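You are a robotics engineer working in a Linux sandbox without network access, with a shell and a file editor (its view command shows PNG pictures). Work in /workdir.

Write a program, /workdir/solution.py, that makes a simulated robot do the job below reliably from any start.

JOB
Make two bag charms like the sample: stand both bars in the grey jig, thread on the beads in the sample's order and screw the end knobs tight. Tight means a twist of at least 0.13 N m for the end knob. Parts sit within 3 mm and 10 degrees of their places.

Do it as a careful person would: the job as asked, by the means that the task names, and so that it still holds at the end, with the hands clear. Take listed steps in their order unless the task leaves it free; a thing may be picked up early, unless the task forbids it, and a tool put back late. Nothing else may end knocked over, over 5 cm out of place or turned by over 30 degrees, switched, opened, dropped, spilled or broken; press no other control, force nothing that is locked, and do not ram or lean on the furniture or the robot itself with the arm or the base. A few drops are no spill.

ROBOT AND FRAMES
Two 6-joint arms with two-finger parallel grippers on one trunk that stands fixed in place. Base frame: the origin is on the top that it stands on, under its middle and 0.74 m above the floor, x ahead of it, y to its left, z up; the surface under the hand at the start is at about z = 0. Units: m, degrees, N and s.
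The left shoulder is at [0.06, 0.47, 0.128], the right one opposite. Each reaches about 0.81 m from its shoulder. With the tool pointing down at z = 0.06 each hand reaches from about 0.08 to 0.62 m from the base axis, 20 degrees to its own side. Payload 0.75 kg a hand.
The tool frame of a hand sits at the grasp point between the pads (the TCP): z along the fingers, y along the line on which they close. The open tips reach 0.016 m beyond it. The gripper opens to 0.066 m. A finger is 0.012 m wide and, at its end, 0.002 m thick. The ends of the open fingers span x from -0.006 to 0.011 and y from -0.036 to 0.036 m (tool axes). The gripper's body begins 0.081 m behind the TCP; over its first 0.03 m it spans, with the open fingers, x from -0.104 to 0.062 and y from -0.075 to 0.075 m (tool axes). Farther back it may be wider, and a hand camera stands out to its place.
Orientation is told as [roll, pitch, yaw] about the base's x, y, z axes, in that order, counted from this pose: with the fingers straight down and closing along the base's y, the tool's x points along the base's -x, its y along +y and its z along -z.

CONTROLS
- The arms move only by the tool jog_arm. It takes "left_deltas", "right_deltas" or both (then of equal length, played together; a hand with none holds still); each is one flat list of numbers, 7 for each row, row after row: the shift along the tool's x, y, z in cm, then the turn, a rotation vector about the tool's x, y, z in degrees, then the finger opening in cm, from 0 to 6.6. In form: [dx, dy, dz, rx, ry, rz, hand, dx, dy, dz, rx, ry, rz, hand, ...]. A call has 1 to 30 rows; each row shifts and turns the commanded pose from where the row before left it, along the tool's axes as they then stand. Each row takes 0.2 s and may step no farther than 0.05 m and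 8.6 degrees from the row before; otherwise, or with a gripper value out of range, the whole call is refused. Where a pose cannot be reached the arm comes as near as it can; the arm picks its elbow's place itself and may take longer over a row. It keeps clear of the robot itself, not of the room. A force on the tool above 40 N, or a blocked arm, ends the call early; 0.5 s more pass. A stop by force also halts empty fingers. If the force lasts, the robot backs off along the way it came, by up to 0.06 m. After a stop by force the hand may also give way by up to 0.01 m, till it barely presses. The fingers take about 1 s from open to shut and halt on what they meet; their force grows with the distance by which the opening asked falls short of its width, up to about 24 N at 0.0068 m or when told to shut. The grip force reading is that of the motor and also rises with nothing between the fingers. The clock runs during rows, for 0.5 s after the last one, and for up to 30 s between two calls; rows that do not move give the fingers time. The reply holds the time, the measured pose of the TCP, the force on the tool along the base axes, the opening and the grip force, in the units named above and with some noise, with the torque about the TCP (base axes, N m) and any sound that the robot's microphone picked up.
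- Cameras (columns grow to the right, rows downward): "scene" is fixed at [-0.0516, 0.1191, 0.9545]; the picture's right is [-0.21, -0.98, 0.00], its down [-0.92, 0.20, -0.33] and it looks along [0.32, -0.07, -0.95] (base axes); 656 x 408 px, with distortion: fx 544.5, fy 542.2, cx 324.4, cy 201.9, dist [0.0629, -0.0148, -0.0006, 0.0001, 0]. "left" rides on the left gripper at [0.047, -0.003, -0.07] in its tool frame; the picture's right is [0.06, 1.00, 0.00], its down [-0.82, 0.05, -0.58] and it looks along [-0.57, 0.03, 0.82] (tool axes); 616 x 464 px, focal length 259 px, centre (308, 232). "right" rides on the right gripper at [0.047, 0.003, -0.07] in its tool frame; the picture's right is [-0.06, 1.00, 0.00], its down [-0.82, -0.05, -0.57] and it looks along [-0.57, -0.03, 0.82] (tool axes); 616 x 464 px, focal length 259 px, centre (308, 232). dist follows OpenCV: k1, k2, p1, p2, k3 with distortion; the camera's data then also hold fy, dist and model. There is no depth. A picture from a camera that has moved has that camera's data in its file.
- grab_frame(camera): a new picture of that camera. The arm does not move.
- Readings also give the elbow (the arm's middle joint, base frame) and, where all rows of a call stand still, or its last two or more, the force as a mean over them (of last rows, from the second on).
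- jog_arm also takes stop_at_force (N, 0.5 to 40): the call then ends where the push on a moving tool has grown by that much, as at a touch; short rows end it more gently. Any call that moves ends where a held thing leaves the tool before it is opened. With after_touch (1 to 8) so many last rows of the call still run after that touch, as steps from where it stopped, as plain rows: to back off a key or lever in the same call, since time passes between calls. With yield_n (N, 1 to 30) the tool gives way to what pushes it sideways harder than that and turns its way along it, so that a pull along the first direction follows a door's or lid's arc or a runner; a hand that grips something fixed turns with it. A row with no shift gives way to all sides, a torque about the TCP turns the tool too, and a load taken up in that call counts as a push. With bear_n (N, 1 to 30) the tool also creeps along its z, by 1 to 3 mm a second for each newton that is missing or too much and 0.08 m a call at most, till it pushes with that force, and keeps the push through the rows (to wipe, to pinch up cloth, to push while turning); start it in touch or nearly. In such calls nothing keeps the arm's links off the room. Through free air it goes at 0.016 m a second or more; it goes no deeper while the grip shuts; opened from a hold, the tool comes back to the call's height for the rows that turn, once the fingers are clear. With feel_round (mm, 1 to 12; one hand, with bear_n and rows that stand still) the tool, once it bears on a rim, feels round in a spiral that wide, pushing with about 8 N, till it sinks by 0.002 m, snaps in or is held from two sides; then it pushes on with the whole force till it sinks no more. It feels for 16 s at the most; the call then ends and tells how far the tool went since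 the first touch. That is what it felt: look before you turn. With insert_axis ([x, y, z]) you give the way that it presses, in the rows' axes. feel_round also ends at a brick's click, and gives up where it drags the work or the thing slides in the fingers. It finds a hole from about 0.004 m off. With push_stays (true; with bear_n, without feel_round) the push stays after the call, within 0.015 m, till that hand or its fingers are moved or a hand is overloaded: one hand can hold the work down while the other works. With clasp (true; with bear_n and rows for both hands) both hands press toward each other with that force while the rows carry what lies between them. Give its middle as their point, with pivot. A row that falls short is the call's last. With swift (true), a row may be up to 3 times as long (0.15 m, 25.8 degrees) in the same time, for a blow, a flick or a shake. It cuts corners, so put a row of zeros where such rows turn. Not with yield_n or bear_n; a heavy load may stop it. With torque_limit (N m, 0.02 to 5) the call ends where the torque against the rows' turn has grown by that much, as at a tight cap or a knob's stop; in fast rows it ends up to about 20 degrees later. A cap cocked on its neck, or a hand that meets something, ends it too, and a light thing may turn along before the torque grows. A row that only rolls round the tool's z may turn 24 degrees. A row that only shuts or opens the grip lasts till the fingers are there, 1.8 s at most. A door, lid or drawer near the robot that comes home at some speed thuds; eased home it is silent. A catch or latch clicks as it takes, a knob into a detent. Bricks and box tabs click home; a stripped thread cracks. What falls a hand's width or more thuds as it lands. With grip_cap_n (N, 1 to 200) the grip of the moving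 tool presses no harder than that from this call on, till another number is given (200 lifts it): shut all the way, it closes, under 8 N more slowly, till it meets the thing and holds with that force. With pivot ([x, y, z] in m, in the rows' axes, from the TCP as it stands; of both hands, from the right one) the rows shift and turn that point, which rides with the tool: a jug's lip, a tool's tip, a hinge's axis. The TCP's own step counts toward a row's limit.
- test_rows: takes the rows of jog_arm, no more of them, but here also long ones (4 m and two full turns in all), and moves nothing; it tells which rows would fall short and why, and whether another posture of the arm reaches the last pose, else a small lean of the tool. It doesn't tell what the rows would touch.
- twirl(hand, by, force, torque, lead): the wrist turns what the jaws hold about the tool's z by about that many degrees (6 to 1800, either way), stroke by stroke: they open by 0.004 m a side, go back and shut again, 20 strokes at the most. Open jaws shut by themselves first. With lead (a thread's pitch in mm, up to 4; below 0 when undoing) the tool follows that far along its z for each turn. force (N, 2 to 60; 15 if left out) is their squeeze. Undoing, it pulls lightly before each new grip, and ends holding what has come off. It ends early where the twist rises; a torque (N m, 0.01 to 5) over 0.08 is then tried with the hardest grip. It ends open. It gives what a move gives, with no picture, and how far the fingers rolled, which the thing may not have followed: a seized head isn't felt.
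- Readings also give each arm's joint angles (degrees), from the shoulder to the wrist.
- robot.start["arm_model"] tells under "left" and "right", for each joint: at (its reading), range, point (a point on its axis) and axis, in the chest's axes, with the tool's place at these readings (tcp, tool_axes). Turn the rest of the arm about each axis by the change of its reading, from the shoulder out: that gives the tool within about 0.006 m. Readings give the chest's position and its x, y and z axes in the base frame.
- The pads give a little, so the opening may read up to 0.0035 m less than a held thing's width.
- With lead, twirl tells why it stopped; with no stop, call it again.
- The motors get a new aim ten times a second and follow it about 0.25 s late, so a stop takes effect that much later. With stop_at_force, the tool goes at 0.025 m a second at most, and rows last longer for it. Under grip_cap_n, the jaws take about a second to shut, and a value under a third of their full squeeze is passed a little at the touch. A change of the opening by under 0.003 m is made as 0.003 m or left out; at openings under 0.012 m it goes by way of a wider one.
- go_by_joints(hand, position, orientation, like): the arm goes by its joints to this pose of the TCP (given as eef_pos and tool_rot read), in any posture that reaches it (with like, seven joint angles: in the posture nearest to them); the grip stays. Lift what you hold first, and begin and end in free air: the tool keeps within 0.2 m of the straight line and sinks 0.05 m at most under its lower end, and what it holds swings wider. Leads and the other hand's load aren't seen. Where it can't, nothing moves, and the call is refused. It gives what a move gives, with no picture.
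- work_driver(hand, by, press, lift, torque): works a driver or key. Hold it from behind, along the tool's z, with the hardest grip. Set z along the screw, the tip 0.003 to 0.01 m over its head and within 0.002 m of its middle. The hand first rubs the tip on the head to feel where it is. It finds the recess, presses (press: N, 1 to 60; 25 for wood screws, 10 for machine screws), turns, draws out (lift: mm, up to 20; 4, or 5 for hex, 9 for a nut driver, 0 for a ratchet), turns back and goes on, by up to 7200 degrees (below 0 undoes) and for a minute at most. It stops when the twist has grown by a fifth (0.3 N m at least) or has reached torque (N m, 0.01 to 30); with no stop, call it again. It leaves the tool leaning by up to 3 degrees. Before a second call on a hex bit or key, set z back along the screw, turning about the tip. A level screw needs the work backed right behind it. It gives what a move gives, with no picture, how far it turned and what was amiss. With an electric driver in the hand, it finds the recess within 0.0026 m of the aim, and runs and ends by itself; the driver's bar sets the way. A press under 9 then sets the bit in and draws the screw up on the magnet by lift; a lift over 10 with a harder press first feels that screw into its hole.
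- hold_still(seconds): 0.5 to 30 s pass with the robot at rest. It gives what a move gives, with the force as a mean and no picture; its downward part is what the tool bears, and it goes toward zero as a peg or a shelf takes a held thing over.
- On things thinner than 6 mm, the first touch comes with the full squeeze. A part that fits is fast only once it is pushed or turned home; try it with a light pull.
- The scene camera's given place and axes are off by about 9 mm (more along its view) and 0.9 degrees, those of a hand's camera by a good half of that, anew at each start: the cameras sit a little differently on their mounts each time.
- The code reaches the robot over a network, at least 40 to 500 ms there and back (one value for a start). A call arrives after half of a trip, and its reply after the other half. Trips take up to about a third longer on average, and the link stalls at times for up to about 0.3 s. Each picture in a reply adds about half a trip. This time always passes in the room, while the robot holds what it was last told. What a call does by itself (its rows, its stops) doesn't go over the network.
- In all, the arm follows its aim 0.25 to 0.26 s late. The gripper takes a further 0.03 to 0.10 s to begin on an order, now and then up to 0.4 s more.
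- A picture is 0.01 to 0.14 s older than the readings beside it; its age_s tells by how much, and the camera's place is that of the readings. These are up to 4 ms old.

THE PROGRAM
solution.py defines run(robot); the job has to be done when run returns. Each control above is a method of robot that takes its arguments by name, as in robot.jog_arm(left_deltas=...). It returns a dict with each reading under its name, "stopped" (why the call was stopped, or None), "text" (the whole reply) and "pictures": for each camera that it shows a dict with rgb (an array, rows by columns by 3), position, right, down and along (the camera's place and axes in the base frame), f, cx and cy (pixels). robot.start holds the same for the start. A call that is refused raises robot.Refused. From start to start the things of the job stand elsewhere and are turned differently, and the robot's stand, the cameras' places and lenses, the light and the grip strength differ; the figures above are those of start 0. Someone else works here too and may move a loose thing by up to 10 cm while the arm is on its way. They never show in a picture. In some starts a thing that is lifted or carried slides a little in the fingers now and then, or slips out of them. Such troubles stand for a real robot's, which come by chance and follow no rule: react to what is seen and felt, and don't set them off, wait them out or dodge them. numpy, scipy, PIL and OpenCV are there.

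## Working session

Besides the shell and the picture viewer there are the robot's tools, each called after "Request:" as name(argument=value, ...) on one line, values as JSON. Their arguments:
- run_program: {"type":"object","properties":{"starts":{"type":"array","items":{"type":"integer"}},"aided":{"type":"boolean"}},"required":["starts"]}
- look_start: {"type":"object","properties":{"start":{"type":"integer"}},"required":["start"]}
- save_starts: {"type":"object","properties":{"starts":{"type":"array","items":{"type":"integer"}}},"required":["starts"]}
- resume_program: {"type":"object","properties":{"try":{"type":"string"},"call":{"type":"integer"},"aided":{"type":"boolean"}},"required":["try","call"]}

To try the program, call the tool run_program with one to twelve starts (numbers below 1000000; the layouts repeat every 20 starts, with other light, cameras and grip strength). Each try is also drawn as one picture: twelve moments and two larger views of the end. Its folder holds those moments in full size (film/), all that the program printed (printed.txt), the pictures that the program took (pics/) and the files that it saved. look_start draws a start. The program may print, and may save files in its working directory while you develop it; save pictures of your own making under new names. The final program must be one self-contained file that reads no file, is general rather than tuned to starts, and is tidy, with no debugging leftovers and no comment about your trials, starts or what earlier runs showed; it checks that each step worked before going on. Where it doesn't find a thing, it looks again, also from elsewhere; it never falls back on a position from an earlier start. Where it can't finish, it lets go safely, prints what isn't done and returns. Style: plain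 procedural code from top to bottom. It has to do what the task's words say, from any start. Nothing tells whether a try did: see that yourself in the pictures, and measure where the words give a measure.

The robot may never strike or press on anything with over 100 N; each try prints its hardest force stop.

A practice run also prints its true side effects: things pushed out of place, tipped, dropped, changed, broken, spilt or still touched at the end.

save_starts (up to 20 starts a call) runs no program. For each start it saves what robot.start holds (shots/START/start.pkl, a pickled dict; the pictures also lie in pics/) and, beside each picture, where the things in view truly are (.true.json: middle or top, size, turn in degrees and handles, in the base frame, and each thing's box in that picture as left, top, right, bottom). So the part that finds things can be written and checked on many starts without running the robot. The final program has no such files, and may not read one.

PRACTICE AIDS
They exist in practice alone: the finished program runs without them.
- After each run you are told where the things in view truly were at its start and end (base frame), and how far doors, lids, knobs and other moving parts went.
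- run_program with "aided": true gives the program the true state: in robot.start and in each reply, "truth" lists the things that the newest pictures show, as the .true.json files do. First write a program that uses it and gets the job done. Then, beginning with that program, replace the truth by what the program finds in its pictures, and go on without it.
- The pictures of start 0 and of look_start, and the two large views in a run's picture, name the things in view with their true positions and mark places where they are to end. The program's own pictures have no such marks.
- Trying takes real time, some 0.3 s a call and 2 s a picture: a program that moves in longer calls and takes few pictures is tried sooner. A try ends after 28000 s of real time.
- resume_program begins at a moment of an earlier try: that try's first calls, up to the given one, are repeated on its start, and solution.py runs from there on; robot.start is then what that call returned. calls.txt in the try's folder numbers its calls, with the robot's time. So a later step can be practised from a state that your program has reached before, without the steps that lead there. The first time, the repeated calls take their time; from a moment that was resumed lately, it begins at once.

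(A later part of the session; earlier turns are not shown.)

```bash
cd /workdir && cat src/d_things.py src/e_calib.py
```

```text
# ---------------------------------------------------------------- the jig, the holder and the sample

def warm_mask(view):
    return view.warmth > 0.2 * (view.rgb[..., 0] + view.rgb[..., 2]) + 0.03


def block_guesses(view, mask, size):
    """A pose for each patch of the mask that is about as large as a block of this size.

    A block's frame lies in the middle of its top.
    """
    mask = cv2.morphologyEx(mask.astype(np.uint8), cv2.MORPH_OPEN, np.ones((5, 5), np.uint8))
    guesses = []
    for contour in cv2.findContours(mask, cv2.RETR_EXTERNAL, cv2.CHAIN_APPROX_NONE)[0]:
        points = on_level(view, contour[:, 0], 0.7 * size[2])[:, :2]
        middle, sides, angle = cv2.minAreaRect((points / MM).astype(np.float32))
        short, long = np.sort(sides) * MM / np.sort(size[:2])
        near = np.linalg.norm(np.array(middle) * MM - view.camera[:2, 3]) < 0.45
        if near and 0.6 < short < 2 and 0.7 < long < 1.6:
            guesses += [flat_pose(*np.array(middle) * MM, (angle + turn) * DEG, size[2]) for turn in (0, 90)]
    return guesses


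def fit_jig(view, guess, spread, reaches, slots=SLOT_PLACES):
    def outline(eye):
        holes = [rectangle(eye, np.array([x, 0, 0]), SLOT_SIZE, 2.4 * MM, hole=True) for x in slots]
        return joined([rectangle(eye, np.zeros(3), JIG_SIZE, 3.5 * MM)] + holes)
    return fit_outline(view, np.dstack([view.warmth, 0.2 * view.grey]), outline, guess, spread, reaches, 0.008, 0.5)


def find_jig(view, spread, slots=SLOT_PLACES):
    """Find the jig anywhere in the picture by its bluish tint."""
    tint = cv2.GaussianBlur(view.warmth / (view.grey + 0.05), (0, 0), 1.5)
    fits = [fit_jig(view, guess @ nudge([0, 0, 0, roll * spread[3], 0, 0]), spread, (14, 8, 5, 3, 2, 2), slots)
            for limit in (-0.035, -0.06)
            for guess in block_guesses(view, (tint < limit) & (view.grey > 0.25), JIG_SIZE)
            for roll in (0, -1.5, 1.5)]
    best = max(fits, key=lambda fit: fit.good.sum(), default=None)
    return best if best is not None and best.score > 0.7 and best.good.mean() > 0.55 else None


def fit_block(view, size, guess, spread, reaches):
    def outline(eye):
        return rectangle(eye, np.zeros(3), size, 3 * MM)
    return fit_outline(view, view.warmth, outline, guess, spread, reaches, 0.02, 0.5)


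def wooden_blocks(view, size):
    """Fits of a block of this size to each patch of wood in the picture, the best first."""
    spread = np.array([10 * MM, 10 * MM, 1.5 * MM, 0.5 * DEG, 0.5 * DEG, 20 * DEG])
    fits = [fit_block(view, size, guess, spread, (12, 8, 5, 3, 2))
            for guess in block_guesses(view, warm_mask(view), size)]
    return sorted((fit for fit in fits if fit.shown.mean() > 0.85), key=lambda fit: -fit.score)


def find_holder(view):
    fits = wooden_blocks(view, HOLDER_SIZE)
    return level(fits[0].pose, HOLDER_SIZE[2]) if fits and fits[0].score > 0.72 else None


def find_sample(view):
    """The frame of the sample's foot, with x towards its dark back plate."""
    for fit in wooden_blocks(view, SAMPLE_SIZE):
        for turn in (0, np.pi):
            frame = level(fit.pose, SAMPLE_SIZE[2]) @ flat_pose(0, 0, turn)
            face = [[PLATE_PLACE, y * MM, z * MM] for y in (-28, -20, 20, 28) for z in range(15, 110, 10)]
            pixels = project(view, apply(frame, face))
            dark = (sample(view.grey, pixels) < 0.55) & (np.abs(sample(view.warmth, pixels)) < 0.08)
            if fit.score > 0.5 and dark.mean() > 0.8:
                return frame
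    return None


# ---------------------------------------------------------------- bars

def bar_shows(view, slot, lowest):
    """Whether the picture shows a bar upright in this slot, from this height up."""
    heights = np.linspace(lowest, BAR_HEIGHT - 3 * MM, 12)
    side = unit(np.cross(slot[:3, 3] - view.camera[:3, 3], UP))
    pixels = project(view, apply(slot, np.outer(heights, UP))[:, None] + np.outer(np.arange(-2, 3) * 0.7 * MM, side))
    golden = looks_like(sample(view.rgb, pixels), "knob", 25).any(axis=1)
    return golden.mean() > 0.6


def goldness(view):
    red, green, blue = np.moveaxis(view.rgb, -1, 0)
    return np.clip((np.minimum(red, 1.3 * green) - blue) / (red + blue + 0.1) / 0.3, 0, 1)


def tip_outline(eye):
    """The outline of a bar's threaded end, whose frame lies at the very tip."""
    end = np.array([[SHAFT_RADIUS, -30 * MM], [SHAFT_RADIUS, -2 * MM], [0.9 * MM, 0]])
    points, outward = round_outline(eye, end, 24)
    cap = points[:, 2] > -3 * MM
    sides = np.outer(np.tile([-1, 1], 5), unit(np.cross(eye, UP)))
    flanks = sides * SHAFT_RADIUS - np.outer(np.repeat(np.arange(3, 8), 2) * MM, UP)
    return np.vstack([points[cap], flanks]), np.vstack([outward[cap], sides])


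def tip_shift(view, tip):
    """How far the picture shows a bar's tip beside this point, or None if it shows none there."""
    points, outward = tip_outline(view.camera[:3, 3] - tip)
    normals = 1.2 * edge_normals(view, pose(tip), points, outward)
    shifts = grid(np.eye(3)[0], 5 * MM, np.eye(3)[1], 5 * MM, 0.2 * MM)
    pixels = project(view, tip + points + shifts[:, None])
    image = goldness(view)
    scores = np.mean(sample(image, pixels - normals) - sample(image, pixels + normals), axis=1)
    say('  tip %.2f' % scores.max(), shifts[scores.argmax()] / MM)  # dev
    return shifts[scores.argmax()] if scores.max() > 0.45 else None


def held_bar_outline(eye):
    """What the camera sees of a bar in the fingers: its tab's near end, its collar's near side and its tip."""
    near = np.sign(eye[0]) * TAB_SIZE[0] / 2
    corners = np.array([[near, side * TAB_SIZE[1] / 2, z] for side, z in
                        ((-1, -2 * MM), (-1, -TAB_SIZE[2]), (1, -TAB_SIZE[2]), (1, -2 * MM))])
    tab = [straight_edge(eye, *ends, corners.mean(axis=0), size)
           for ends, size in zip(zip(corners, corners[1:]), (2.5 * MM, 0.6 * MM, 2.5 * MM))]
    points, outward = circle(eye, COLLAR_RADIUS, 0.0, 36)
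    front = (points[:, 0] / near > 0.4) & (np.abs(points[:, 1]) > 2.5 * MM)
    tip = [[SHAFT_RADIUS, BAR_HEIGHT - 12 * MM], [SHAFT_RADIUS, BAR_HEIGHT - 1 * MM], [1.2 * MM, BAR_HEIGHT]]
    top, top_outward = round_outline(eye, np.array(tip), 24)
    upper = top[:, 2] > BAR_HEIGHT - 2 * MM
    return joined(tab + [(points[front], outward[front]), (top[upper], top_outward[upper])])


# ---------------------------------------------------------------- beads and knobs

def hue_of(colours):
    red, green, blue = np.moveaxis(colours, -1, 0)
    return np.degrees(np.arctan2(np.sqrt(3) * (green - blue), 2 * red - green - blue))


def coloured(colours):
    return np.ptp(colours, axis=-1) > 0.25 * colours.max(axis=-1) + 0.04


def looks_like(colours, kind, tolerance=14):
    if kind == "white":
        return ~coloured(colours)
    return coloured(colours) & (np.abs(wrap((hue_of(colours) - KINDS[kind][3]) * DEG)) < tolerance * DEG)


def kind_of(colour):
    """The kind of coloured thing whose hue is nearest to that of this colour."""
    return min((kind for kind in KINDS if kind != "white"),
               key=lambda kind: abs(wrap((hue_of(colour) - KINDS[kind][3]) * DEG)))


def read_stack(view, foot, count):
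    """The kinds of so many beads that lie on one another from this point up, and how sure the least sure is."""
    found, sure = [], 1.0
    for _ in range(count):
        shares = {kind: side_share(view, foot, kind) for kind in BEADS}
        found.append(max(shares, key=shares.get))
        sure = min(sure, shares[found[-1]])
        foot = foot + UP * KINDS[found[-1]][1]
    return found, min(sure, 2 * side_share(view, foot + UP * 2 * MM, "knob"))


def side_share(view, foot, kind):
    """How much of the near side of a thing that stands on this point has the colour of its kind."""
    radius, height = KINDS[kind][:2]
    facing = unit((view.camera[:3, 3] - foot) * [1, 1, 0])
    points = [foot + rotation(UP * turn) @ facing * 0.95 * radius + UP * rise * height
              for turn in np.radians([-40, -20, 0, 20, 40]) for rise in (0.45, 0.6, 0.75)]
    colours = sample(view.rgb, project(view, points))
    return np.mean(looks_like(colours, kind) & (colours.mean(axis=1) > (0.45 if kind == "white" else 0)))


def round_patches(view, mask):
    """The roundish patches of a mask that are about as large as a bead or a knob."""
    found = []
    for contour in cv2.findContours(mask.astype(np.uint8), cv2.RETR_EXTERNAL, cv2.CHAIN_APPROX_NONE)[0]:
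        hull = cv2.convexHull(contour)
        moments = cv2.moments(hull)
        if moments["m00"] < 25 or cv2.contourArea(contour) < 0.6 * moments["m00"]:
            continue
        pixel = np.array([moments["m10"], moments["m01"]]) / moments["m00"]
        distance = np.linalg.norm(on_level(view, pixel, 10 * MM) - view.camera[:3, 3])
        radii = np.linalg.norm(sight_lines(view, hull[:, 0]) - sight_lines(view, pixel), axis=1) * distance
        whole = np.all(in_picture(view, hull[:, 0], 1)) and sample(view.free, hull[:, 0]).min() > 0
        if whole and distance < 0.5 and 5.5 * MM < radii.max() < 13.5 * MM and radii.min() > 0.45 * radii.max():
            inside = np.argwhere(cv2.fillConvexPoly(np.zeros(mask.shape, np.uint8), hull, 1))
            around = sample(view.rgb, pixel + (hull[:, 0] - pixel) * 1.6)
            found.append(SimpleNamespace(pixel=pixel, colours=view.rgb[inside[:, 0], inside[:, 1]],
                                         around=np.median(around, axis=0)))
    return found


def things_in(view):
    """The beads and knobs that the picture shows, each with its kind and its pose."""
    ground = cv2.resize(cv2.medianBlur(np.uint8(np.clip(view.grey[::4, ::4], 0, 1) * 255), 25), view.grey.shape[::-1])
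    bright = (view.grey > ground / 255 * 1.6) & (view.grey > 0.45)
    found = []
    for patch in round_patches(view, coloured(view.rgb) | bright):
        tinted = patch.colours[coloured(patch.colours)]
        kind = kind_of(np.median(tinted, axis=0)) if len(tinted) > 0.2 * len(patch.colours) else "white"
        on_tray = patch.around.mean() < 0.58
        if kind in ("yellow", "knob"):
            kind = "yellow" if hue_of(np.median(tinted, axis=0)) > (40 if on_tray else 45) else "knob"
        if not coloured(patch.around) and (on_tray or kind != "white"):
            floor = TRAY_FLOOR if on_tray and kind != "knob" else 0.0
            found.append(SimpleNamespace(kind=kind, pose=pose(on_level(view, patch.pixel, floor + KINDS[kind][1] / 2))))
    return found


def profile_of(kind):
    """Radii and heights along the side of a round thing, whose frame lies in its middle."""
    radius, height, end, _ = KINDS[kind]
    if kind == "knob":
        return KNOB_PROFILE
    if height < 1.3 * radius:
        rounding = radius - end
        return np.array([[end, -height / 2], [radius, rounding - height / 2],
                         [radius, height / 2 - rounding], [end, height / 2]])
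    shares = np.linspace(-1, 1, 15)
    return np.c_[np.sqrt(radius ** 2 - (radius ** 2 - end ** 2) * shares ** 2), shares * height / 2]


def outline_of(kind, bore=True):
    profile = profile_of(kind)

    def outline(eye):
        parts = [round_outline(eye, profile)]
        if bore and kind != "knob" and abs(unit(eye)[2]) > 0.55:
            parts.append(circle(eye, BORE_RADIUS, np.sign(eye[2]) * (profile[-1, 1] - COUNTERSINK)))
        return joined(parts)
    return outline


def fit_round(view, kind, guess, shifts, spread, bore=True):
    """Fit a bead or a knob, starting from the best of these shifts; colour tells how much of it has its colour."""
    outline = outline_of(kind, bore)
    start, strength = best_shift(view, outline, guess, shifts)
    fit = fit_outline(view, view.rgb, outline, start, spread, (2.5, 2, 1.5), 0.012, 0.6, in_hand=True)
    middle = project(view, fit.pose[:3, 3])
    inner = middle + (fit.pixels[:40] - middle) * np.array([0.55, 0.8])[:, None, None]
    fit.colour = looks_like(sample(view.rgb, inner), kind).mean()
    fit.strength = strength
    return fit


def grid(first, first_reach, second, second_reach, step=0.6 * MM):
    """Shifts along two directions."""
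    return np.array([first * a + second * b for a in np.arange(-first_reach, first_reach + step / 2, step)
                     for b in np.arange(-second_reach, second_reach + step / 2, step)])


# ---------------------------------------------------------------- looking around

def camera_on(arm, point, axes, distance, sight=(-0.25, 0, 0.97)):
    """The tool's pose from which its camera sees the point well clear of the fingers."""
    return pose(point - axes @ (unit(np.array(sight)) * distance + arm.mount[:3, 3]), axes)


def look_from_above(arm, place):
    """A picture of this place on the table, taken from above everything that stands on it."""
    point = np.array([place[0], place[1], 0.0])
    outward = heading(point - arm.points[1])
    for lean in np.arange(-10, 50, 5) * DEG:
        for distance in np.arange(0.26, 0.45, 0.02):
            goal = camera_on(arm, point, tool_axes(outward, lean), distance)
            if lowest_point(goal, hand_boxes(OPEN)) > SKY:
                break
        if joints_for(arm, goal) is not None:
            travel(arm, goal)
            break
    return look(arm)


def search(arm, finder, near, what):
    """Look at the places round the given one, the nearest first, until the finder finds its thing."""
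    places = [np.array([x, y]) for x in (0.12, 0.26, 0.4) for y in arm.side * np.array([-0.05, 0.1, 0.26])]
    for place in [near[:2]] + sorted(places, key=lambda place: np.linalg.norm(place - near[:2])):
        found = finder(look_from_above(arm, place))
        if found is not None:
            return found
    raise Unfinished(f"{what} is not to be seen")


# ---------------------------------------------------------------- calibrating an arm

def calibration_poses(arm, jig, count, generator):
    """Poses that show the jig and differ as much as they can."""
    outward = heading(jig[:3, 3] - arm.points[1])
    poses, angles = [], []
    while len(poses) < 60:
        tilt = rotation(UP * outward) @ (generator.uniform([-22, -40, 0], [22, 25, 0]) * DEG)
        axes = rotation(tilt) @ tool_axes(outward + generator.uniform(-100, 100) * DEG)
        sight = [generator.uniform(-0.3, -0.1), generator.uniform(-0.3, 0.3), 1]
        goal = camera_on(arm, jig[:3, 3], axes, generator.uniform(0.2, 0.36), sight)
        steep = (axes @ unit(np.array(sight)))[2] < -np.cos(42 * DEG)
        if steep and goal[0, 3] > 0.13 and lowest_point(goal, hand_boxes(OPEN)) > SKY:
            joints = joints_for(arm, goal)
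            if joints is not None and joints[2] > 25 * DEG:
                poses.append(goal)
                angles.append(joints * [2, 2, 1.5, 1.5, 1.5, 0.6])
    angles = np.array(angles)
    chosen = [int(np.argmax(angles[:, 5]))]
    while len(chosen) < count:
        chosen.append(int(np.linalg.norm(angles[:, None] - angles[chosen], axis=2).min(axis=1).argmax()))
    chosen.sort(key=lambda k: angles[k, 5])
    return [poses[k] for k in chosen]


def sighting(view, fit):
    """What one picture tells: where the jig lies before the camera, and how much each number weighs."""
    doubt = np.linalg.inv(fit.knowledge + np.eye(6)) + np.diag(np.square([0.25 * MM] * 3 + [0.1 * DEG] * 3))
    return SimpleNamespace(view=view, seen=inverse(view.camera) @ fit.pose,
                           weights=np.linalg.cholesky(np.linalg.inv(doubt)).T)


def sighting_miss(arm, item, jig):
    found = tool_pose(arm, item.view.joints) @ arm.mount @ item.seen
    return item.weights @ difference(found, jig if found[:3, 0] @ jig[:3, 0] > 0 else jig @ flat_pose(0, 0, np.pi))


def fit_arm(arm, sightings, jig, jig_doubt):
    """Find the errors of the joints, the camera's mount and the arm's foot that explain all sightings."""
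    spread = np.r_[np.radians([3, 1, 1, 5, 2, 2]), [5 * MM] * 3, [0.6 * DEG] * 3, [5 * MM] * 3, [0.4 * DEG] * 3,
                   jig_doubt, jig_doubt, 8 * jig_doubt]

    def adopt(numbers):
        errors = numbers * spread
        arm.offsets, arm.mount, arm.base = errors[:6], arm.told_mount @ nudge(errors[6:12]), nudge(errors[12:18])
        return jig @ flat_pose(*errors[18:])

    def misses(numbers):
        moved = adopt(numbers)
        each = [sighting_miss(arm, item, moved) for item in sightings]
        return np.concatenate([miss / (1 + miss @ miss / 25) ** 0.3 for miss in each] + [numbers])

    jig = adopt(least_squares(misses, np.zeros(21), method="lm").x)
    for item in sightings:
        place_view(item.view)
    return jig


def calibrate(arm, jig=None):
    """Learn where the hand and its camera truly are by looking at the jig from many sides."""
    rough = np.array([0.03, 0.03, 0.02, 4 * DEG, 4 * DEG, 0.1])
    close = np.array([2 * MM] * 3 + [0.7 * DEG] * 3)
    generator = np.random.default_rng(0)
    for attempt in range(3):
        seen = search(arm, lambda view: find_jig(view, rough), WORK_MIDDLE if jig is None else jig[:3, 3], "the jig")
        seen = level(seen.pose, JIG_SIZE[2])
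        known = jig is not None and np.linalg.norm(seen[:3, 3] - jig[:3, 3]) < 0.06 and attempt == 0
        views = []
        for goal in calibration_poses(arm, seen, 10, generator):
            travel(arm, goal)
            views.append(look(arm))
        fits = [(view, find_jig(view, rough)) for view in views]
        sightings = [sighting(view, fit) for view, fit in fits if fit is not None]
        if len(sightings) < 6:
            continue
        found = fit_arm(arm, sightings, jig if known else seen, 0.3 * MM if known else 50 * MM)
        fits = [(view, fit_jig(view, found, close, (3, 2, 2))) for view in views]
        sightings = [sighting(view, fit) for view, fit in fits if fit.score > 0.7]
        if len(sightings) >= 8:
            return fit_arm(arm, sightings, found, 0.3 * MM if known else 50 * MM), views
    raise Unfinished(f"the {arm.name} arm cannot be calibrated")
```

```bash
cd /workdir && sed -n 1,330p src/g_job.py
```

```text
# ---------------------------------------------------------------- what stands where

def update_room(job):
    """Put everything that the hands must keep clear of into the room."""
    room = job.room
    room.clear()
    room["fixed"] = job.fixed
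    room["sample stand"] = np.vstack([block_points(job.sample, SAMPLE_SIZE),
                                      block_points(job.sample, PLATE_SIZE, (PLATE_PLACE, 0))])
    room["sample"] = post_points(apply(job.sample, SAMPLE_STACK), 10 * MM, 0.13)
    room["jig"] = block_points(job.jig, JIG_SIZE)
    room["holder"] = block_points(job.holder, HOLDER_SIZE)
    for k in range(2):
        if job.in_holder[k]:
            room["waiting", k] = post_points(holder_slot(job, k)[:3, 3], 2 * MM, HOLDER_SIZE[2] + BAR_HEIGHT)
        if job.charms[k].standing:
            room["charm", k] = post_points(jig_slot(job, k)[:3, 3], 9 * MM, JIG_SIZE[2] + BAR_HEIGHT + 7 * MM)
    for thing in job.loose:
        room[id(thing)] = post_points(thing.pose[:3, 3], 8 * MM, thing.pose[2, 3] + 7 * MM)


def holder_slot(job, k):
    return job.holder @ pose([HOLDER_PLACES[k], 0, 0])


def jig_slot(job, k):
    return job.jig @ pose([SLOT_PLACES[k], 0, 0])


def open_slots(job):
    return [place for place, charm in zip(SLOT_PLACES, job.charms) if not charm.standing]


def other_woodwork(views, known):
    """Points in the air that lie on wood in every picture that shows them, apart from the known things."""
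    spans = np.arange(-0.05, 0.62, 0.012), np.arange(-0.56, 0.1, 0.012), np.arange(0.03, 0.175, 0.02)
    points = np.stack(np.meshgrid(*spans), axis=-1).reshape(-1, 3)
    wooden, bare = np.zeros(len(points)), np.zeros(len(points))
    for view in views:
        pixels = project(view, points)
        sight = unit(points - view.camera[:3, 3])
        shown = in_picture(view, pixels) & (sight[:, 2] < -0.45) & (sight @ view.camera[:3, 2] > 0)
        columns, rows = np.round(pixels[shown]).astype(int).T
        wood = cv2.dilate(np.uint8(view.warmth > 0.12), np.ones((5, 5), np.uint8))[rows, columns]
        wooden[shown] += view.free[rows, columns] * wood
        bare[shown] += view.free[rows, columns] * (1 - wood)
    solid = ((wooden >= 2) & (bare <= 0.2 * wooden)).reshape(len(spans[1]), len(spans[0]), -1)
    pieces = ndimage.label(np.logical_and.accumulate(solid, axis=2), np.ones((3, 3, 3)))[0].ravel()
    points = points[(pieces > 0) & (np.bincount(pieces)[pieces] > 8)]
    return points[np.linalg.norm(points[:, None, :2] - np.array(known)[:, :2], axis=2).min(axis=1) > 0.085]


def note_things(job, view):
    """Replace what is known of the beads and knobs in this picture's field by what it shows."""
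    eye = view.camera[:3, 3]
    taken = obstacles(job.room, "jig", "sample stand", *map(id, job.loose))

    def plainly_seen(thing):
        place = thing.pose[:3, 3]
        pixel = project(view, place)
        beside = np.linalg.norm(np.cross(taken - eye, unit(place - eye)), axis=1)
        return (in_picture(view, pixel, 15) and sample(view.free, pixel + circle(eye, 10.0, 0)[0][:, :2]).min() > 0
                and unit(place - eye)[2] < -0.7 and beside[taken[:, 2] > 0.015].min() > 9 * MM)

    seen = [thing for thing in things_in(view) if plainly_seen(thing)]
    job.loose = seen + [thing for thing in job.loose if not plainly_seen(thing)
                        and all(np.linalg.norm(thing.pose[:3, 3] - new.pose[:3, 3]) > 15 * MM for new in seen)]
    update_room(job)


def read_sample(job):
    """Look at the sample from the front and name its beads from the bottom up."""
    arm = job.right
    foot = apply(job.sample, SAMPLE_STACK)
    arm.grip = OPEN
    for side in (0, 25 * DEG, -25 * DEG, 45 * DEG, -45 * DEG):
        options = []
        for lean in np.radians([0, 10, 20, 30]):
            for slant in np.radians([45, 52, 60]):
                for distance in (0.15, 0.18, 0.22):
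                    axes = tool_axes(heading(job.sample[:3, 0]) + side, lean)
                    sight = [-np.sin(slant - lean), 0, np.cos(slant - lean)]
                    options.append(SimpleNamespace(poses=[camera_on(arm, foot + UP * 0.03, axes, distance, sight)],
                                                   cost=abs(slant - 55 * DEG) * 3 + distance * 10 - lean))
        option = choose(arm, options, OPEN + 0.02)
        if option is None:
            continue
        travel(arm, option.poses[0])
        view = look(arm)
        order, sure = max((read_stack(view, foot + UP * rise * MM, BEADS_ON_A_BAR) for rise in (0, -1.5, 1.5, -3, 3)),
                          key=lambda reading: reading[1])
        say('sample', order, sure)  # dev
        if sure > 0.7:
            return order
    raise Unfinished("the beads of the sample cannot be made out")


def survey(job):
    """Calibrate the right arm, and find the things that stand up from the table."""
    arm = job.right
    job.jig, views = calibrate(arm)
    show_cal(arm)  # dev

    def remembering(finder):
        def find(view):
            views.append(view)
            return finder(view)
        return find

    def first_seen(finder, place):
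        seen = [frame for frame in map(finder, views) if frame is not None]
        return seen[-1][:3, 3] if seen else np.array(place)

    job.holder = search(arm, remembering(find_holder), first_seen(find_holder, [0.25, -0.17, 0]), "the bar holder")
    job.sample = search(arm, remembering(find_sample), first_seen(find_sample, [0.42, -0.05, 0]), "the sample")
    views += [look_from_above(arm, np.array([x, -0.3])) for x in (0.36, 0.18)]
    wood = other_woodwork(views, [job.holder[:3, 3], job.sample[:3, 3]])
    job.fixed = np.vstack([wood, post_points(np.zeros(3), 0.03, 0.5), post_points(np.zeros(3), 0.055, 0.08)])
    update_room(job)
    for view in views:
        note_things(job, view)
    say('wood', len(wood), show_loose(job))  # dev
    arm.room_floor = 0.02


def jig_in_place(job, view):
    """Measure the jig from close by. Its height is known, so what the picture says of it corrects the arm."""
    spread = np.array([4 * MM, 4 * MM, 1.5 * MM, 0.25 * DEG, 0.25 * DEG, 2 * DEG])
    fit = fit_jig(view, job.jig, spread, (8, 5, 3, 2, 2), open_slots(job))
    say('  jig %.2f n%d' % (fit.score, fit.good.sum()), difference(job.jig, fit.pose) * ([1000] * 3 + [57.3] * 3))  # dev
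    if fit.score < 0.6 or fit.good.sum() < 30:
        return False
    view.arm.base = shifted(view.arm.base, UP * (JIG_SIZE[2] - fit.pose[2, 3]))
    place_view(view)
    job.jig = level(fit.pose, JIG_SIZE[2])
    update_room(job)
    return True


def facing_like(frame, earlier):
    """A block's frame, turned by half a turn if that is nearer to how it stood."""
    return frame if frame[:3, 0] @ earlier[:3, 0] > 0 else frame @ flat_pose(0, 0, np.pi)


def find_jig_again(job, arm):
    spread = np.array([10 * MM, 10 * MM, 2 * MM, 0.5 * DEG, 0.5 * DEG, 10 * DEG])
    fit = search(arm, lambda view: find_jig(view, spread, open_slots(job)), job.jig[:3, 3], "the jig")
    job.jig = facing_like(level(fit.pose, JIG_SIZE[2]), job.jig)
    update_room(job)


# ---------------------------------------------------------------- standing the bars

def lower(arm, goal_at, heights):
    for height in heights:
        move(arm, goal_at(height))


def turn_from_outward(arm, frame):
    return abs(wrap(heading(frame[:3, 1]) - np.pi / 2 - heading(frame[:3, 3] - arm.points[1])))


def take_bar(job, arm):
    """Draw a bar out of the holder. Gives its pose in the tool's frame, or None."""
    picks = []
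    for k in np.flatnonzero(job.in_holder):
        options = []
        for turn in (0, np.pi):
            for cost, height in ((0, BAR_GRIP), (2, BAR_GRIP + 14 * MM)):
                grasp = holder_slot(job, k) @ pose([0, 0, height], tool_axes(turn))
                options.append(SimpleNamespace(cost=cost + 0.2 * turn_from_outward(arm, grasp), poses=[grasp],
                                               k=k, turn=turn, height=height))
        picks.append(choose(arm, options, 24 * MM, ("waiting", k), "holder"))
    pick = min((pick for pick in picks if pick is not None), key=lambda pick: pick.cost, default=None)
    if pick is None:
        raise Unfinished("no bar in the holder is within reach")

    def over_bar(rise):
        return holder_slot(job, pick.k) @ pose([0, 0, pick.height + rise], tool_axes(pick.turn))

    arm.grip = 24 * MM
    travel(arm, over_bar(120 * MM - pick.height))
    spread = np.array([4 * MM, 4 * MM, 1.5 * MM, 0.25 * DEG, 0.25 * DEG, 5 * DEG])
    for rise in (22 * MM, 5 * MM):
        view = look(arm)
        fit = fit_block(view, HOLDER_SIZE, job.holder, spread, (8, 5, 3, 2))
        say('holder %.2f' % fit.score, difference(job.holder, fit.pose) * ([1000] * 3 + [57.3] * 3), bar_shows(view, holder_slot(job, pick.k), 15 * MM))  # dev
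        if fit.score < 0.7:
            job.holder = facing_like(search(arm, find_holder, job.holder[:3, 3], "the bar holder"), job.holder)
            update_room(job)
            return None
        job.holder = level(fit.pose, fit.pose[2, 3])
        move(arm, over_bar(rise))
    move(arm, over_bar(0))
    settle(arm, over_bar(0), 1 * MM)
    rep(arm, over_bar(0), 'bar grasp')  # dev
    set_grip(arm, 0)
    if not 1.2 * MM < arm.width < 6 * MM:
        set_grip(arm, 24 * MM)
        return None
    held = inverse(tool_pose(arm)) @ holder_slot(job, pick.k)
    held[1, 3] = 0
    arm.holding = "bar"
    job.in_holder[pick.k] = False
    update_room(job)
    lower(arm, over_bar, (8 * MM, 20 * MM, 50 * MM))
    return measure_held_bar(look(arm), held)


def measure_held_bar(view, held):
    """The pose of the bar in the tool's frame, as the picture shows it, or None if the fingers are empty."""
    if view.grip < 1.2 * MM:
        return None
    guess = view.tool @ held
    guess, strength = best_shift(view, held_bar_outline, guess, grid(guess[:3, 2], 10 * MM, guess[:3, 0], 3 * MM))
    spread = np.array([1.5 * MM, 1 * MM, 2 * MM, 0.5 * DEG, 2 * DEG, 0.3 * DEG])
    fit = fit_outline(view, view.rgb, held_bar_outline, guess, spread, (3, 2, 1.5), 0.015, 0.6, in_hand=True)
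    say('  held bar %.2f %.2f w %.1f' % (fit.score, strength, view.grip / MM), difference(view.tool @ held, fit.pose) * ([1000] * 3 + [57.3] * 3), truth_in_hand(view, 'bar'))  # dev
    return held


def stand_bar(job, arm, held):
    """Put the held bar into a free slot of the jig. Tells whether it stands there."""
    for _ in range(6):
        options = []
        for k in range(2):
            for turn in (0, np.pi):
                goal = jig_slot(job, k) @ flat_pose(0, 0, turn) @ inverse(held)
                cost = 0.2 * turn_from_outward(arm, goal) + 3 * (1 - np.linalg.norm(goal[:3, 3] - arm.points[1]))
                if not job.charms[k].standing:
                    options.append(SimpleNamespace(cost=cost, poses=[goal, shifted(goal, UP * 0.06)], k=k, turn=turn))
        put = choose(arm, options, 24 * MM, "jig")
        if put is None:
            raise Unfinished("the jig's slot is out of reach")

        def over_slot(rise):
            return jig_slot(job, put.k) @ flat_pose(0, 0, put.turn, rise) @ inverse(held)

        travel(arm, over_slot(60 * MM), 45 * MM)
        if not jig_in_place(job, look(arm)):
            find_jig_again(job, arm)
            continue
        lower(arm, over_slot, (35 * MM, 26 * MM))
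        view = look(arm)
        held = measure_held_bar(view, held)
        if held is None:
            return False
        if not jig_in_place(job, view):
            continue
        lower(arm, over_slot, np.array([22, 19, 17, 14, 11]) * MM)
        rep(arm, over_slot(11 * MM), ' in')  # dev
        if miss_of(arm, over_slot(0))[2] > 13.5 * MM:
            send_rows(arm, [np.zeros(6)] * 3, bear_n=4, feel_round=3)
            arm.lead = np.zeros(6)
        else:
            lower(arm, over_slot, (5 * MM, -1 * MM))
        rep(arm, over_slot(0), 'bar in')  # dev
        if miss_of(arm, over_slot(0))[2] > 4 * MM:
            move(arm, shifted(tool_pose(arm), UP * 25 * MM))
            continue
        relax(arm)
        set_grip(arm, 24 * MM)
        move(arm, over_slot(10 * MM), raised(arm, over_slot(0), 0.14))
        job.charms[put.k].standing = True
        view = look(arm)
        jig_in_place(job, view)
        job.charms[put.k].standing = bar_shows(view, jig_slot(job, put.k), 15 * MM)
        say('STANDING', job.charms[put.k].standing)  # dev
        update_room(job)
        return job.charms[put.k].standing
    raise Unfinished("a bar does not go into its slot")


def move_bar(job):
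    held = take_bar(job, job.right)
    if held is not None:
        stand_bar(job, job.right, held)


# ---------------------------------------------------------------- taking a bead or a knob

def grasp_of(thing, axes):
    """The tool's pose at which the fingertips end a little above what the thing lies on."""
    lowest_corner = max(-11 * MM * axes[2, 0], 6 * MM * axes[2, 0])
    below_middle = KINDS[thing.kind][1] / 2 - 2.8 * MM - lowest_corner
    depth = FINGERTIP - min(below_middle, 5 * MM) / -axes[2, 2]
    return pose(thing.pose[:3, 3] - axes[:, 2] * depth, axes)


def opening_for(kind):
    return 2 * KINDS[kind][0] + 12 * MM


def still_there(view, thing, reach):
    """Measure a thing that lies within this reach of where it was seen."""
    spread = np.r_[3 * MM, 3 * MM, 0.05 * MM, [0.01 * DEG] * 3]
    fit = fit_round(view, thing.kind, thing.pose, grid(np.eye(3)[0], reach, np.eye(3)[1], reach), spread)
    say('  ', thing.kind, 'fit %.2f c%.2f s%.2f' % (fit.score, fit.colour, fit.strength), (fit.pose[:3, 3] - thing.pose[:3, 3]) / MM, truth_of(view, thing))  # dev
    if fit.score < 0.5 or fit.colour < 0.5:
        return False
    thing.pose = fit.pose
    return True


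def pick_up(job, arm, thing, leans):
    """Take a bead or a knob with one of these leans of the hand. Gives its pose in the tool's frame, or None."""
    options = []
    for lean, cost in leans.items():
        for yaw, off in yaws_from(arm, thing.pose[:3, 3]):
            grasp = grasp_of(thing, tool_axes(yaw, lean))
            options.append(SimpleNamespace(cost=cost + 0.3 * off, yaw=yaw, lean=lean,
                                           poses=[grasp, shifted(grasp, UP * 0.04)]))
    plan = choose(arm, options, opening_for(thing.kind), id(thing))
    if plan is None:
        return None

    def over_thing(rise):
        return shifted(grasp_of(thing, tool_axes(plan.yaw, plan.lean)), UP * rise)

    arm.grip = opening_for(thing.kind)
    travel(arm, over_thing(45 * MM))
    for reach, rises in ((12 * MM, [14 * MM]), (4 * MM, [5 * MM, 0])):
        if not still_there(look(arm), thing, reach):
            move(arm, over_thing(45 * MM))
            return None
        lower(arm, over_thing, rises)
    settle(arm, over_thing(0), 1.2 * MM, 2)
    rep(arm, over_thing(0), ' grasp')  # dev
```

```bash
cd /workdir && sed -n 330,600p src/g_job.py; cat dev/hooks.py; cat off.py
```

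```text
    rep(arm, over_thing(0), ' grasp')  # dev
    view = look(arm)
    if not still_there(view, thing, 4 * MM) or np.abs(miss_of(arm, over_thing(0))).max() > 3 * MM:
        move(arm, over_thing(45 * MM))
        return None
    held = inverse(view.tool) @ pose(thing.pose[:3, 3], rotation(UP * plan.yaw))
    held[1, 3] = 0
    set_grip(arm, 0)
    arm.holding = thing.kind
    job.loose = [other for other in job.loose if other is not thing]
    update_room(job)
    move(arm, over_thing(35 * MM))
    return measure_held(look(arm), held)


def measure_held(view, held):
    """The pose of the held bead or knob in the tool's frame, as the picture shows it.

    The picture tells the line of sight to the thing well and its distance badly. So the thing is put on that
    line, at the nearest point; if that is far off, at the point that a slide up or down would lead to.
    """
    kind, guess = view.arm.holding, view.tool @ held
    shifts = grid(UP, 9 * MM, view.tool[:3, 1], 1.5 * MM, 0.3 * MM)
    fit = fit_round(view, kind, guess, shifts, np.r_[2 * MM, 1 * MM, 2 * MM, np.array([0.01, 3, 0.01]) * DEG])
    if fit.score < 0.4:
        say('  held ?? %.2f' % fit.score)  # dev
        return held
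    sight, change = unit(fit.pose[:3, 3] - view.camera[:3, 3]), fit.pose[:3, 3] - guess[:3, 3]
    slid = abs(np.cross(change, sight) @ view.tool[:3, 1]) > 1.6 * MM
    weighted = sight * [1, 1, 0.06 if slid else 1]
    change = change - sight * (change @ weighted) / (sight @ weighted)
    say('  held%s %.2f c%.2f s%.2f w %.1f' % (' SLID' * int(slid), fit.score, fit.colour, fit.strength, view.grip / MM), held[:3, 3] / MM, guess[:3, :3].T @ change / MM, 'fit', difference(view.tool @ held, fit.pose)[[0, 1, 2, 4]] * [1000, 1000, 1000, 57.3], truth_in_hand(view, kind))  # dev
    return pose(apply(inverse(view.tool), guess[:3, 3] + change), held[:3, :3])


def fetch(job, arm, kind, leans):
    """Find a thing of this kind and take it. Gives its pose in the tool's frame."""
    near = np.array([0.28, arm.side * 0.2, 0])

    def found(view):
        note_things(job, view)
        return next((thing for thing in job.loose if thing.kind == kind), None)

    thing = next((thing for thing in job.loose if thing.kind == kind), None)
    for _ in range(6):
        if thing is None:
            arm.grip = OPEN
            thing = search(arm, found, near, f"a {kind} part")
        held = pick_up(job, arm, thing, leans)
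        if held is not None:
            return held
        near = thing.pose[:3, 3]
        job.loose = [other for other in job.loose if other is not thing]
        thing = None
    raise Unfinished(f"a {kind} part cannot be picked up")


# ---------------------------------------------------------------- threading and screwing

def tip_of(job, k):
    return apply(jig_slot(job, k), [0, 0, BAR_HEIGHT])


def over_tip(tip, kind, held, yaw, rise):
    """The tool's pose at which the held thing is upright, with its underside so far above the bar's tip."""
    return pose(tip + UP * (KINDS[kind][1] / 2 + rise), rotation(UP * yaw)) @ inverse(held)


def threading_plan(job, arm, k, kind, held):
    """The best heading for the hand at the bar, or None."""
    options = [SimpleNamespace(cost=0.3 * off, yaw=yaw,
                               poses=[over_tip(tip_of(job, k), kind, held, yaw, rise) for rise in (32 * MM, -24 * MM)])
               for yaw, off in yaws_from(arm, tip_of(job, k))]
    return choose(arm, options, 30 * MM, ("charm", k), "jig")


def leans_at_bar(job, arm, k, kind):
    """The leans of the hand at which it can bring a thing to this bar, each with its cost."""
    plans = {lean: threading_plan(job, arm, k, kind, plain_grip(lean)) for lean in LEANS}
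    return {lean: plan.cost + 5 * abs(lean) for lean, plan in plans.items() if plan is not None}


def plain_grip(lean=0.0):
    return pose([0, 0, 11 * MM], tool_axes(0, lean).T)


def set_on_bar(job, arm, k, held, depths):
    """Lower the held thing over the bar's tip through these depths. Gives the place of the tip."""
    kind = arm.holding
    for trial in np.array([[0, 0], [0, 0], [1.3, 0], [-1.3, 0], [0, 1.3], [0, -1.3], [2.4, 0], [-2.4, 0]]) * MM:
        plan = threading_plan(job, arm, k, kind, held)
        if plan is None:
            raise Unfinished("a bar is out of reach")
        yaw = plan.yaw
        hover = over_tip(tip_of(job, k) + rotation(UP * yaw) @ [2 * MM, 0, 0], kind, held, yaw, 30 * MM)
        travel(arm, hover, 5 * MM)
        settle(arm, hover, 1.5 * MM, 2)
        view = look(arm)
        in_place = jig_in_place(job, view)
        held = measure_held(view, held)
        if not in_place:
            find_jig_again(job, arm)
            continue
        shift = tip_shift(view, tip_of(job, k))
        say('  bar shows', bar_shows(view, jig_slot(job, k), 70 * MM))  # dev
        tip = tip_of(job, k) + (0 if shift is None else shift)
        say('  AIM', np.round(apply(view.tool, held[:3, 3]) - tip, 5).tolist(), 'yaw %.0f' % (yaw / DEG))  # dev

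        def goal(rise):
            return over_tip(tip + rotation(UP * yaw) @ np.r_[trial, 0], kind, held, yaw, rise)

        lower(arm, goal, (12 * MM, 6 * MM))
        settle(arm, goal(5 * MM), 1 * MM, 3)
        rep(arm, goal(5 * MM), ' over')  # dev
        for depth in depths:
            move(arm, goal(-depth))
            rep(arm, goal(-depth), ' on %.0f' % (depth / MM))  # dev
            if miss_of(arm, goal(-depth))[2] > 5 * MM:
                break
        if miss_of(arm, goal(0))[2] < -(3.2 * MM if kind == "knob" else 9 * MM):
            return tip
        say('MISSED')  # dev
        move(arm, shifted(tool_pose(arm), UP * 15 * MM))
    raise Unfinished(f"a {kind} part does not go onto its bar")


def stack_top(job, k):
    return apply(jig_slot(job, k), UP * (COLLAR_HEIGHT + sum(KINDS[kind][1] for kind in job.charms[k].beads)))


def thread_bead(job, k, kind):
    arm = job.left
    held = fetch(job, arm, kind, leans_at_bar(job, arm, k, kind))
    set_on_bar(job, arm, k, held, np.array([-1, 2, 5, 8, 13, 20]) * MM)
    set_grip(arm, opening_for(kind))
    move(arm, shifted(tool_pose(arm), UP * 40 * MM))
    view = look(arm)
    jig_in_place(job, view)
    say('THREADED', kind, '%.2f' % side_share(view, stack_top(job, k), kind))  # dev
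    if side_share(view, stack_top(job, k), kind) > 0.2:
        job.charms[k].beads.append(kind)


def roll(arm, angle, row=20 * DEG, lead=0.0, **options):
    count = int(np.ceil(abs(angle) / row - 0.01)) or 1
    step = np.array([0, 0, lead / (2 * np.pi), 0, 0, 1]) * angle / count
    reply = send_rows(arm, [step] * count, **options)
    if reply["stopped"]:
        arm.lead = np.zeros(6)
    return reply


def stroke(arm, tip, depth, angle, row, limit):
    """Take the knob anew, press it down a little and turn it. Gives the turn, and the twist that the wrist felt."""
    roll(arm, -angle / 2 - arm.joints[5])
    goal = over_tip(tip, "knob", plain_grip(), heading(tool_pose(arm)[:3, 1]) - np.pi / 2, -depth)
    settle(arm, goal, 0.8 * MM)
    rep(arm, goal, ' regrip')  # dev
    set_grip(arm, 0)
    if arm.width < 9 * MM:
        raise Dropped
    move(arm, shifted(tool_pose(arm), -UP * 2 * MM))
    start = arm.joints[5]
    reply = roll(arm, angle, row, THREAD_PITCH, torque_limit=limit)
    turn, gripped = arm.joints[5] - start, arm.width > 9 * MM
    say('   stroke %.0f of %.0f' % (turn / DEG, angle / DEG), 'Tz', reply['right_torque'][2], 'w %.1f' % (arm.width / MM), 'STOP' * bool(reply['stopped']), knob_truth(arm))  # dev
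    relax(arm)
    set_grip(arm, 26 * MM)
    return turn, (limit if reply["stopped"] else reply["right_torque"][2]) if gripped else None


def screw_down(arm, tip):
    """Spin the knob down in long strokes and tighten it in short ones. Tells whether it is tight."""
    turned = 0.0
    for _ in range(20):
        depth = THREAD_START + min(turned / (2 * np.pi), THREAD_TURNS) * THREAD_PITCH
        turn, twist = stroke(arm, tip, depth, 220 * DEG, 15 * DEG, 0.1)
        turned += turn
        if twist is not None and twist < 0.1:
            continue
        twists = []
        for _ in range(6):
            turn, twist = stroke(arm, tip, depth, 30 * DEG, 6 * DEG, TIGHT + 0.03)
            twists += [] if twist is None else [twist]
            if len(twists) >= 3 and (max(twists[-2:]) >= TIGHT or np.mean(twists) < 0.085):
                break
        say('   TIGHTENED? turned %.0f' % (turned / DEG), twists)  # dev
        if twists and np.mean(twists) > 0.085:
            return True
    return False


def screw_knob(job, k):
    arm = job.right
    held = fetch(job, arm, "knob", leans_at_bar(job, arm, k, "knob"))
    tip = set_on_bar(job, arm, k, held, np.array([-1, 2, 5, 8.5]) * MM)
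    relax(arm)
    set_grip(arm, 26 * MM)
    move(arm, over_tip(tip, "knob", plain_grip(), heading(tool_pose(arm)[:3, 1]) - np.pi / 2, -THREAD_START))
    job.charms[k].closed = screw_down(arm, tip)
    move(arm, shifted(tool_pose(arm), UP * 0.035))
    if not job.charms[k].closed:
        raise Unfinished("a knob does not get tight")


def persist(arm, step, *arguments):
    """Try a step; if what the hand holds slips out of it, lift the hand and leave the step undone."""
    try:
        step(*arguments)
    except Dropped:
        say('DROPPED at', tool_pose(arm)[:3, 3] / MM, traceback.format_exc().count('\n'), [f.name for f in traceback.extract_tb(__import__('sys').exc_info()[2])], extra(DEV.reply))  # dev
        set_grip(arm, OPEN / 2)
        move(arm, raised(arm, tool_pose(arm), 0.16))
        dev_drop(arm)  # dev


# ---------------------------------------------------------------- the job

def make_charms(job):
    park(job.left)
    survey(job)
    order = read_sample(job)
    park(job.right)
    job.jig, views = calibrate(job.left, job.jig)
    show_cal(job.left)  # dev
    job.left.room_floor = 0.02
    park(job.left)
    for _ in range(8):
        if open_slots(job):
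            persist(job.right, move_bar, job)
    park(job.right)
    for view in views:
        note_things(job, view)
    beads = [thing.pose[:3, 3] for thing in job.loose if thing.kind != "knob"]
    job.left.grip = OPEN
    note_things(job, look_from_above(job.left, np.median(beads, axis=0) if beads else np.array([0.28, 0.2])))
    say(show_loose(job))  # dev
    for k in range(2):
        for _ in range(len(order) + 4):
            if len(job.charms[k].beads) < len(order):
                persist(job.left, thread_bead, job, k, order[len(job.charms[k].beads)])
    park(job.left)
    for k in range(2):
        for _ in range(3):
            if not job.charms[k].closed:
                persist(job.right, screw_knob, job, k)
    park(job.right)


def run(robot):
    robot = Proxy(robot)  # dev
    job = SimpleNamespace(room={}, loose=[], in_holder=[True, True])
    job.left, job.right = make_arm(robot, "left", job.room), make_arm(robot, "right", job.room)
    job.charms = [SimpleNamespace(standing=False, beads=[], closed=False) for _ in range(2)]
    DEV.job = job  # dev
    try:
        make_charms(job)
    except Unfinished as trouble:
        print("Not finished:", trouble)
    say('end', [(c.standing, len(c.beads), c.closed) for c in job.charms])  # dev


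# ================================================================ development hooks
import pickle, time, traceback, inspect
np.set_printoptions(suppress=True, precision=2, linewidth=220)
DEV = SimpleNamespace(views=[], calls=0, t=0.0, truth={}, log=[], start=None)
class Proxy:
    def __init__(s, robot): s.r = robot; s.start = robot.start; s.Refused = robot.Refused; DEV.aided = 'truth' in robot.start
    def __getattr__(s, name):
        def call(**kw):
            reply = getattr(s.r, name)(**kw); DEV.calls += 1
            DEV.t = reply.get('time_s', DEV.t); DEV.reply = reply
            if reply.get('stopped'): print('   [call %d stopped: %s]' % (DEV.calls, reply['stopped'][:150]))
            if odd(reply): print('   [call %d %s]' % (DEV.calls, odd(reply)))
            return reply
        return call
def arm_state(arm): return {k: (list(v) if k == 'whites' else v) for k, v in vars(arm).items() if k not in ('robot', 'room')}
_make_view = make_view
def make_view(arm, picture):
    view = _make_view(arm, picture)
    tag = '/'.join(f.function for f in reversed(inspect.stack(0)[2:6]) if f.function not in ('run', 'dev_run', '<module>', 'job_run', 'look'))
    p = {k: picture[k] for k in ('position', 'right', 'down', 'along', 'f', 'cx', 'cy')}
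    p['png'] = cv2.imencode('.jpg' if False else '.png', np.asarray(picture['rgb']), [cv2.IMWRITE_PNG_COMPRESSION, 1])[1]
    view.index = len(DEV.views); DEV.views.append(1)
    with open('views.pk', 'ab') as f: pickle.dump(dict(picture=p, arm=arm_state(arm), tag=tag, call=DEV.calls, t=DEV.t, truth=DEV.reply.get('truth'), job=job_state()), f)
    return view
def say(*a): print('[%d %.0fs v%d]' % (DEV.calls, DEV.t, len(DEV.views) - 1), *a)
def show_cal(arm):
    m = difference(arm.told_mount, arm.mount); b = difference(np.eye(4), arm.base)
    say(arm.name, 'dq', arm.offsets / DEG, 'cam', m[:3] / MM, m[3:] / DEG, 'base', b[:3] / MM, b[3:] / DEG)
def truth(robot, name): return [t for t in robot.start['truth'] if t['name'] == name]
def rep(arm, goal, tag):
    t = tool_pose(arm); d = goal[:3,:3].T @ miss_of(arm, goal); m = miss_of(arm, goal); y = goal[:3, 1]; x = np.cross(y, UP)
    say(tag, 'miss out/side/up', np.array([m @ x, m @ y, m[2]]) / MM, 'rot', (difference(goal, t)[3:] / DEG).round(1), 'Fz', arm.force[2], 'w %.1f' % (arm.width / MM))
def extra(reply):
    return ' | '.join(l for l in reply['text'].split('\n') if not l.startswith(('left_', 'right_', 'chest', 'time_s')))
def true_things(kind):
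    return [t for t in DEV.reply.get('truth') or [] if t['name'].split()[-1] != 'jig' and 'holder' not in t['name'] and kind in t['name'].split()]
def truth_of(view, thing):
    T = true_things(thing.kind)
    if not T: return ''
    t = min(T, key=lambda t: np.linalg.norm(np.array(t['centre']) - thing.pose[:3, 3]))
    return 'true %s tilt %s' % ([round(c * 1000) for c in t['centre']], t['tilt'])
def truth_in_hand(view, kind):
    T = true_things(kind)
    if not T: return ''
    t = min(T, key=lambda t: np.linalg.norm(np.array(t['centre']) - view.tool[:3, 3]))
    return 'true-tool %s tilt %s' % (np.round((np.array(t['centre']) - view.tool[:3, 3]) * 1000), t['tilt'])
def show_loose(job): return ' '.join('%s(%.0f,%.0f,%.0f)' % (t.kind, *t.pose[:3, 3] / MM) for t in job.loose)
def job_state():
    j = getattr(DEV, 'job', None)
    return None if j is None else {k: v for k, v in vars(j).items() if k not in ('left', 'right', 'room', 'fixed')}
def restore(robot, run, index):
    with open('/workdir/runs/' + run + '/views.pk', 'rb') as f: R = [pickle.load(f) for _ in range(index + 1)]
    job = SimpleNamespace(room={}, **R[-1]['job'])
    if not hasattr(job, 'fixed'): job.fixed = post_points(np.zeros(3), 0.03, 0.5)
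    for name in ('left', 'right'):
        state = [r['arm'] for r in R if r['arm']['name'] == name]
        arm = SimpleNamespace(robot=robot, room=job.room, **state[-1]) if state else None
        if arm: take_readings(arm, robot.start); arm.holding = getattr(arm, 'holding', None)
        setattr(job, name, arm)
    DEV.job = job; update_room(job)
    return job

def odd(r): return ' '.join(l for l in r['text'].split('\n') if l.startswith('heard'))
def knob_truth(arm):
    if not DEV.aided: return ''
    T = arm.robot.r.grab_frame(camera='right').get('truth') or []; DEV.calls += 1
    return ' '.join('z%d y%d t%s' % (round(t['centre'][2] * 1000), t['yaw'], t['tilt']) for t in T if 'knob' in t['name'] and np.linalg.norm(t['centre'] - tool_pose(arm)[:3, 3]) < 0.04)
def dev_drop(arm):
    if not DEV.aided: return
    T = arm.robot.r.grab_frame(camera='scene').get('truth') or []; DEV.calls += 1
    say('  lying:', [(t['name'], t['centre'], t['tilt']) for t in T if t['tilt'] > 10])
import pickle,glob,time,sys,json
exec(''.join(l for f in sorted(glob.glob('src/[a-y]_*.py')) for l in open(f) if not l.rstrip().endswith('# dev')))
exec(open('dbg.py').read())
np.set_printoptions(suppress=True,precision=2,linewidth=200)
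def raw(run):
    run=glob.glob('runs/'+run+'*')[0] if not run.startswith('runs/') else run
    out=[]
    with open(run+'/views.pk','rb') as f:
        while True:
            try: out.append(pickle.load(f))
            except EOFError: return out
def load(run,idx=None,tag=None,uncal=False):
    R=raw(run); last={r['arm']['name']:r['arm'] for r in R}; V={}
    for k,r in enumerate(R):
        if idx is not None and k not in idx: continue
        if tag is not None and tag not in r['tag']: continue
        a=dict(r['arm']); 
        if not a['offsets'].any() and not uncal:
            for key in('offsets','mount','base'): a[key]=last[a['name']][key]
        a['whites']=list(a['whites'][:-1] if len(a['whites'])<12 else a['whites'])
        arm=SimpleNamespace(**a,room={}); p=dict(r['picture']); p['rgb']=cv2.imdecode(p['png'],1)
        v=make_view(arm,p); v.tag=r['tag']; v.index=k; v.call=r['call']; v.truth=r['truth']; v.raw=p['rgb']; v.t=r['t']; v.job=SimpleNamespace(**r['job']) if r.get('job') else None; V[k]=v
    return V
def bgr(v): return np.ascontiguousarray(v.raw[:,:,::-1])
def shown(v): return np.clip(v.rgb*190,0,255).astype(np.uint8)[:,:,::-1].copy()
def crop(v,c,half,scale,im=None,pts=(),col=(0,255,0)):
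    im=bgr(v) if im is None else im; hx,hy=(half,half) if np.isscalar(half) else half
    x0,y0=int(np.clip(c[0]-hx,0,616-2*hx)),int(np.clip(c[1]-hy,0,464-2*hy))
    o=cv2.resize(im[y0:y0+2*hy,x0:x0+2*hx],None,fx=scale,fy=scale,interpolation=cv2.INTER_CUBIC)
    if o.ndim==2: o=cv2.cvtColor(o,cv2.COLOR_GRAY2BGR)
    for k,p in enumerate(pts): cv2.circle(o,tuple(np.round(((np.array(p)-[x0,y0]+0.5)*scale-0.5)*16).astype(int)),16,col if isinstance(col,tuple) else col[k],-1,cv2.LINE_AA,4)
    return o
if __name__=='__main__':
    run=sys.argv[1]
    if len(sys.argv)==2:
        for k,r in enumerate(raw(run)): print(k,r['call'],r['arm']['name'],r['tag'])
    else:
        nc=int(sys.argv[2]); sc=float(sys.argv[3]); idx=[]
        for a in sys.argv[4:]: idx+=list(range(int(a.split('-')[0]),int(a.split('-')[-1])+1))
        V=load(run,idx); tile([cv2.resize(bgr(V[k]),None,fx=sc,fy=sc,interpolation=cv2.INTER_AREA) for k in idx if k in V],nc,labels=['%d c%d %s'%(k,V[k].call,V[k].tag[-30:]) for k in idx if k in V])
def tri(obs):
    A=np.zeros((3,3));b=np.zeros(3)
    for v,p in obs:
        d=sight_lines(v,np.array(p,float)); M=np.eye(3)-np.outer(d,d); A+=M; b+=M@v.camera[:3,3]
    return np.linalg.solve(A,b)
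```

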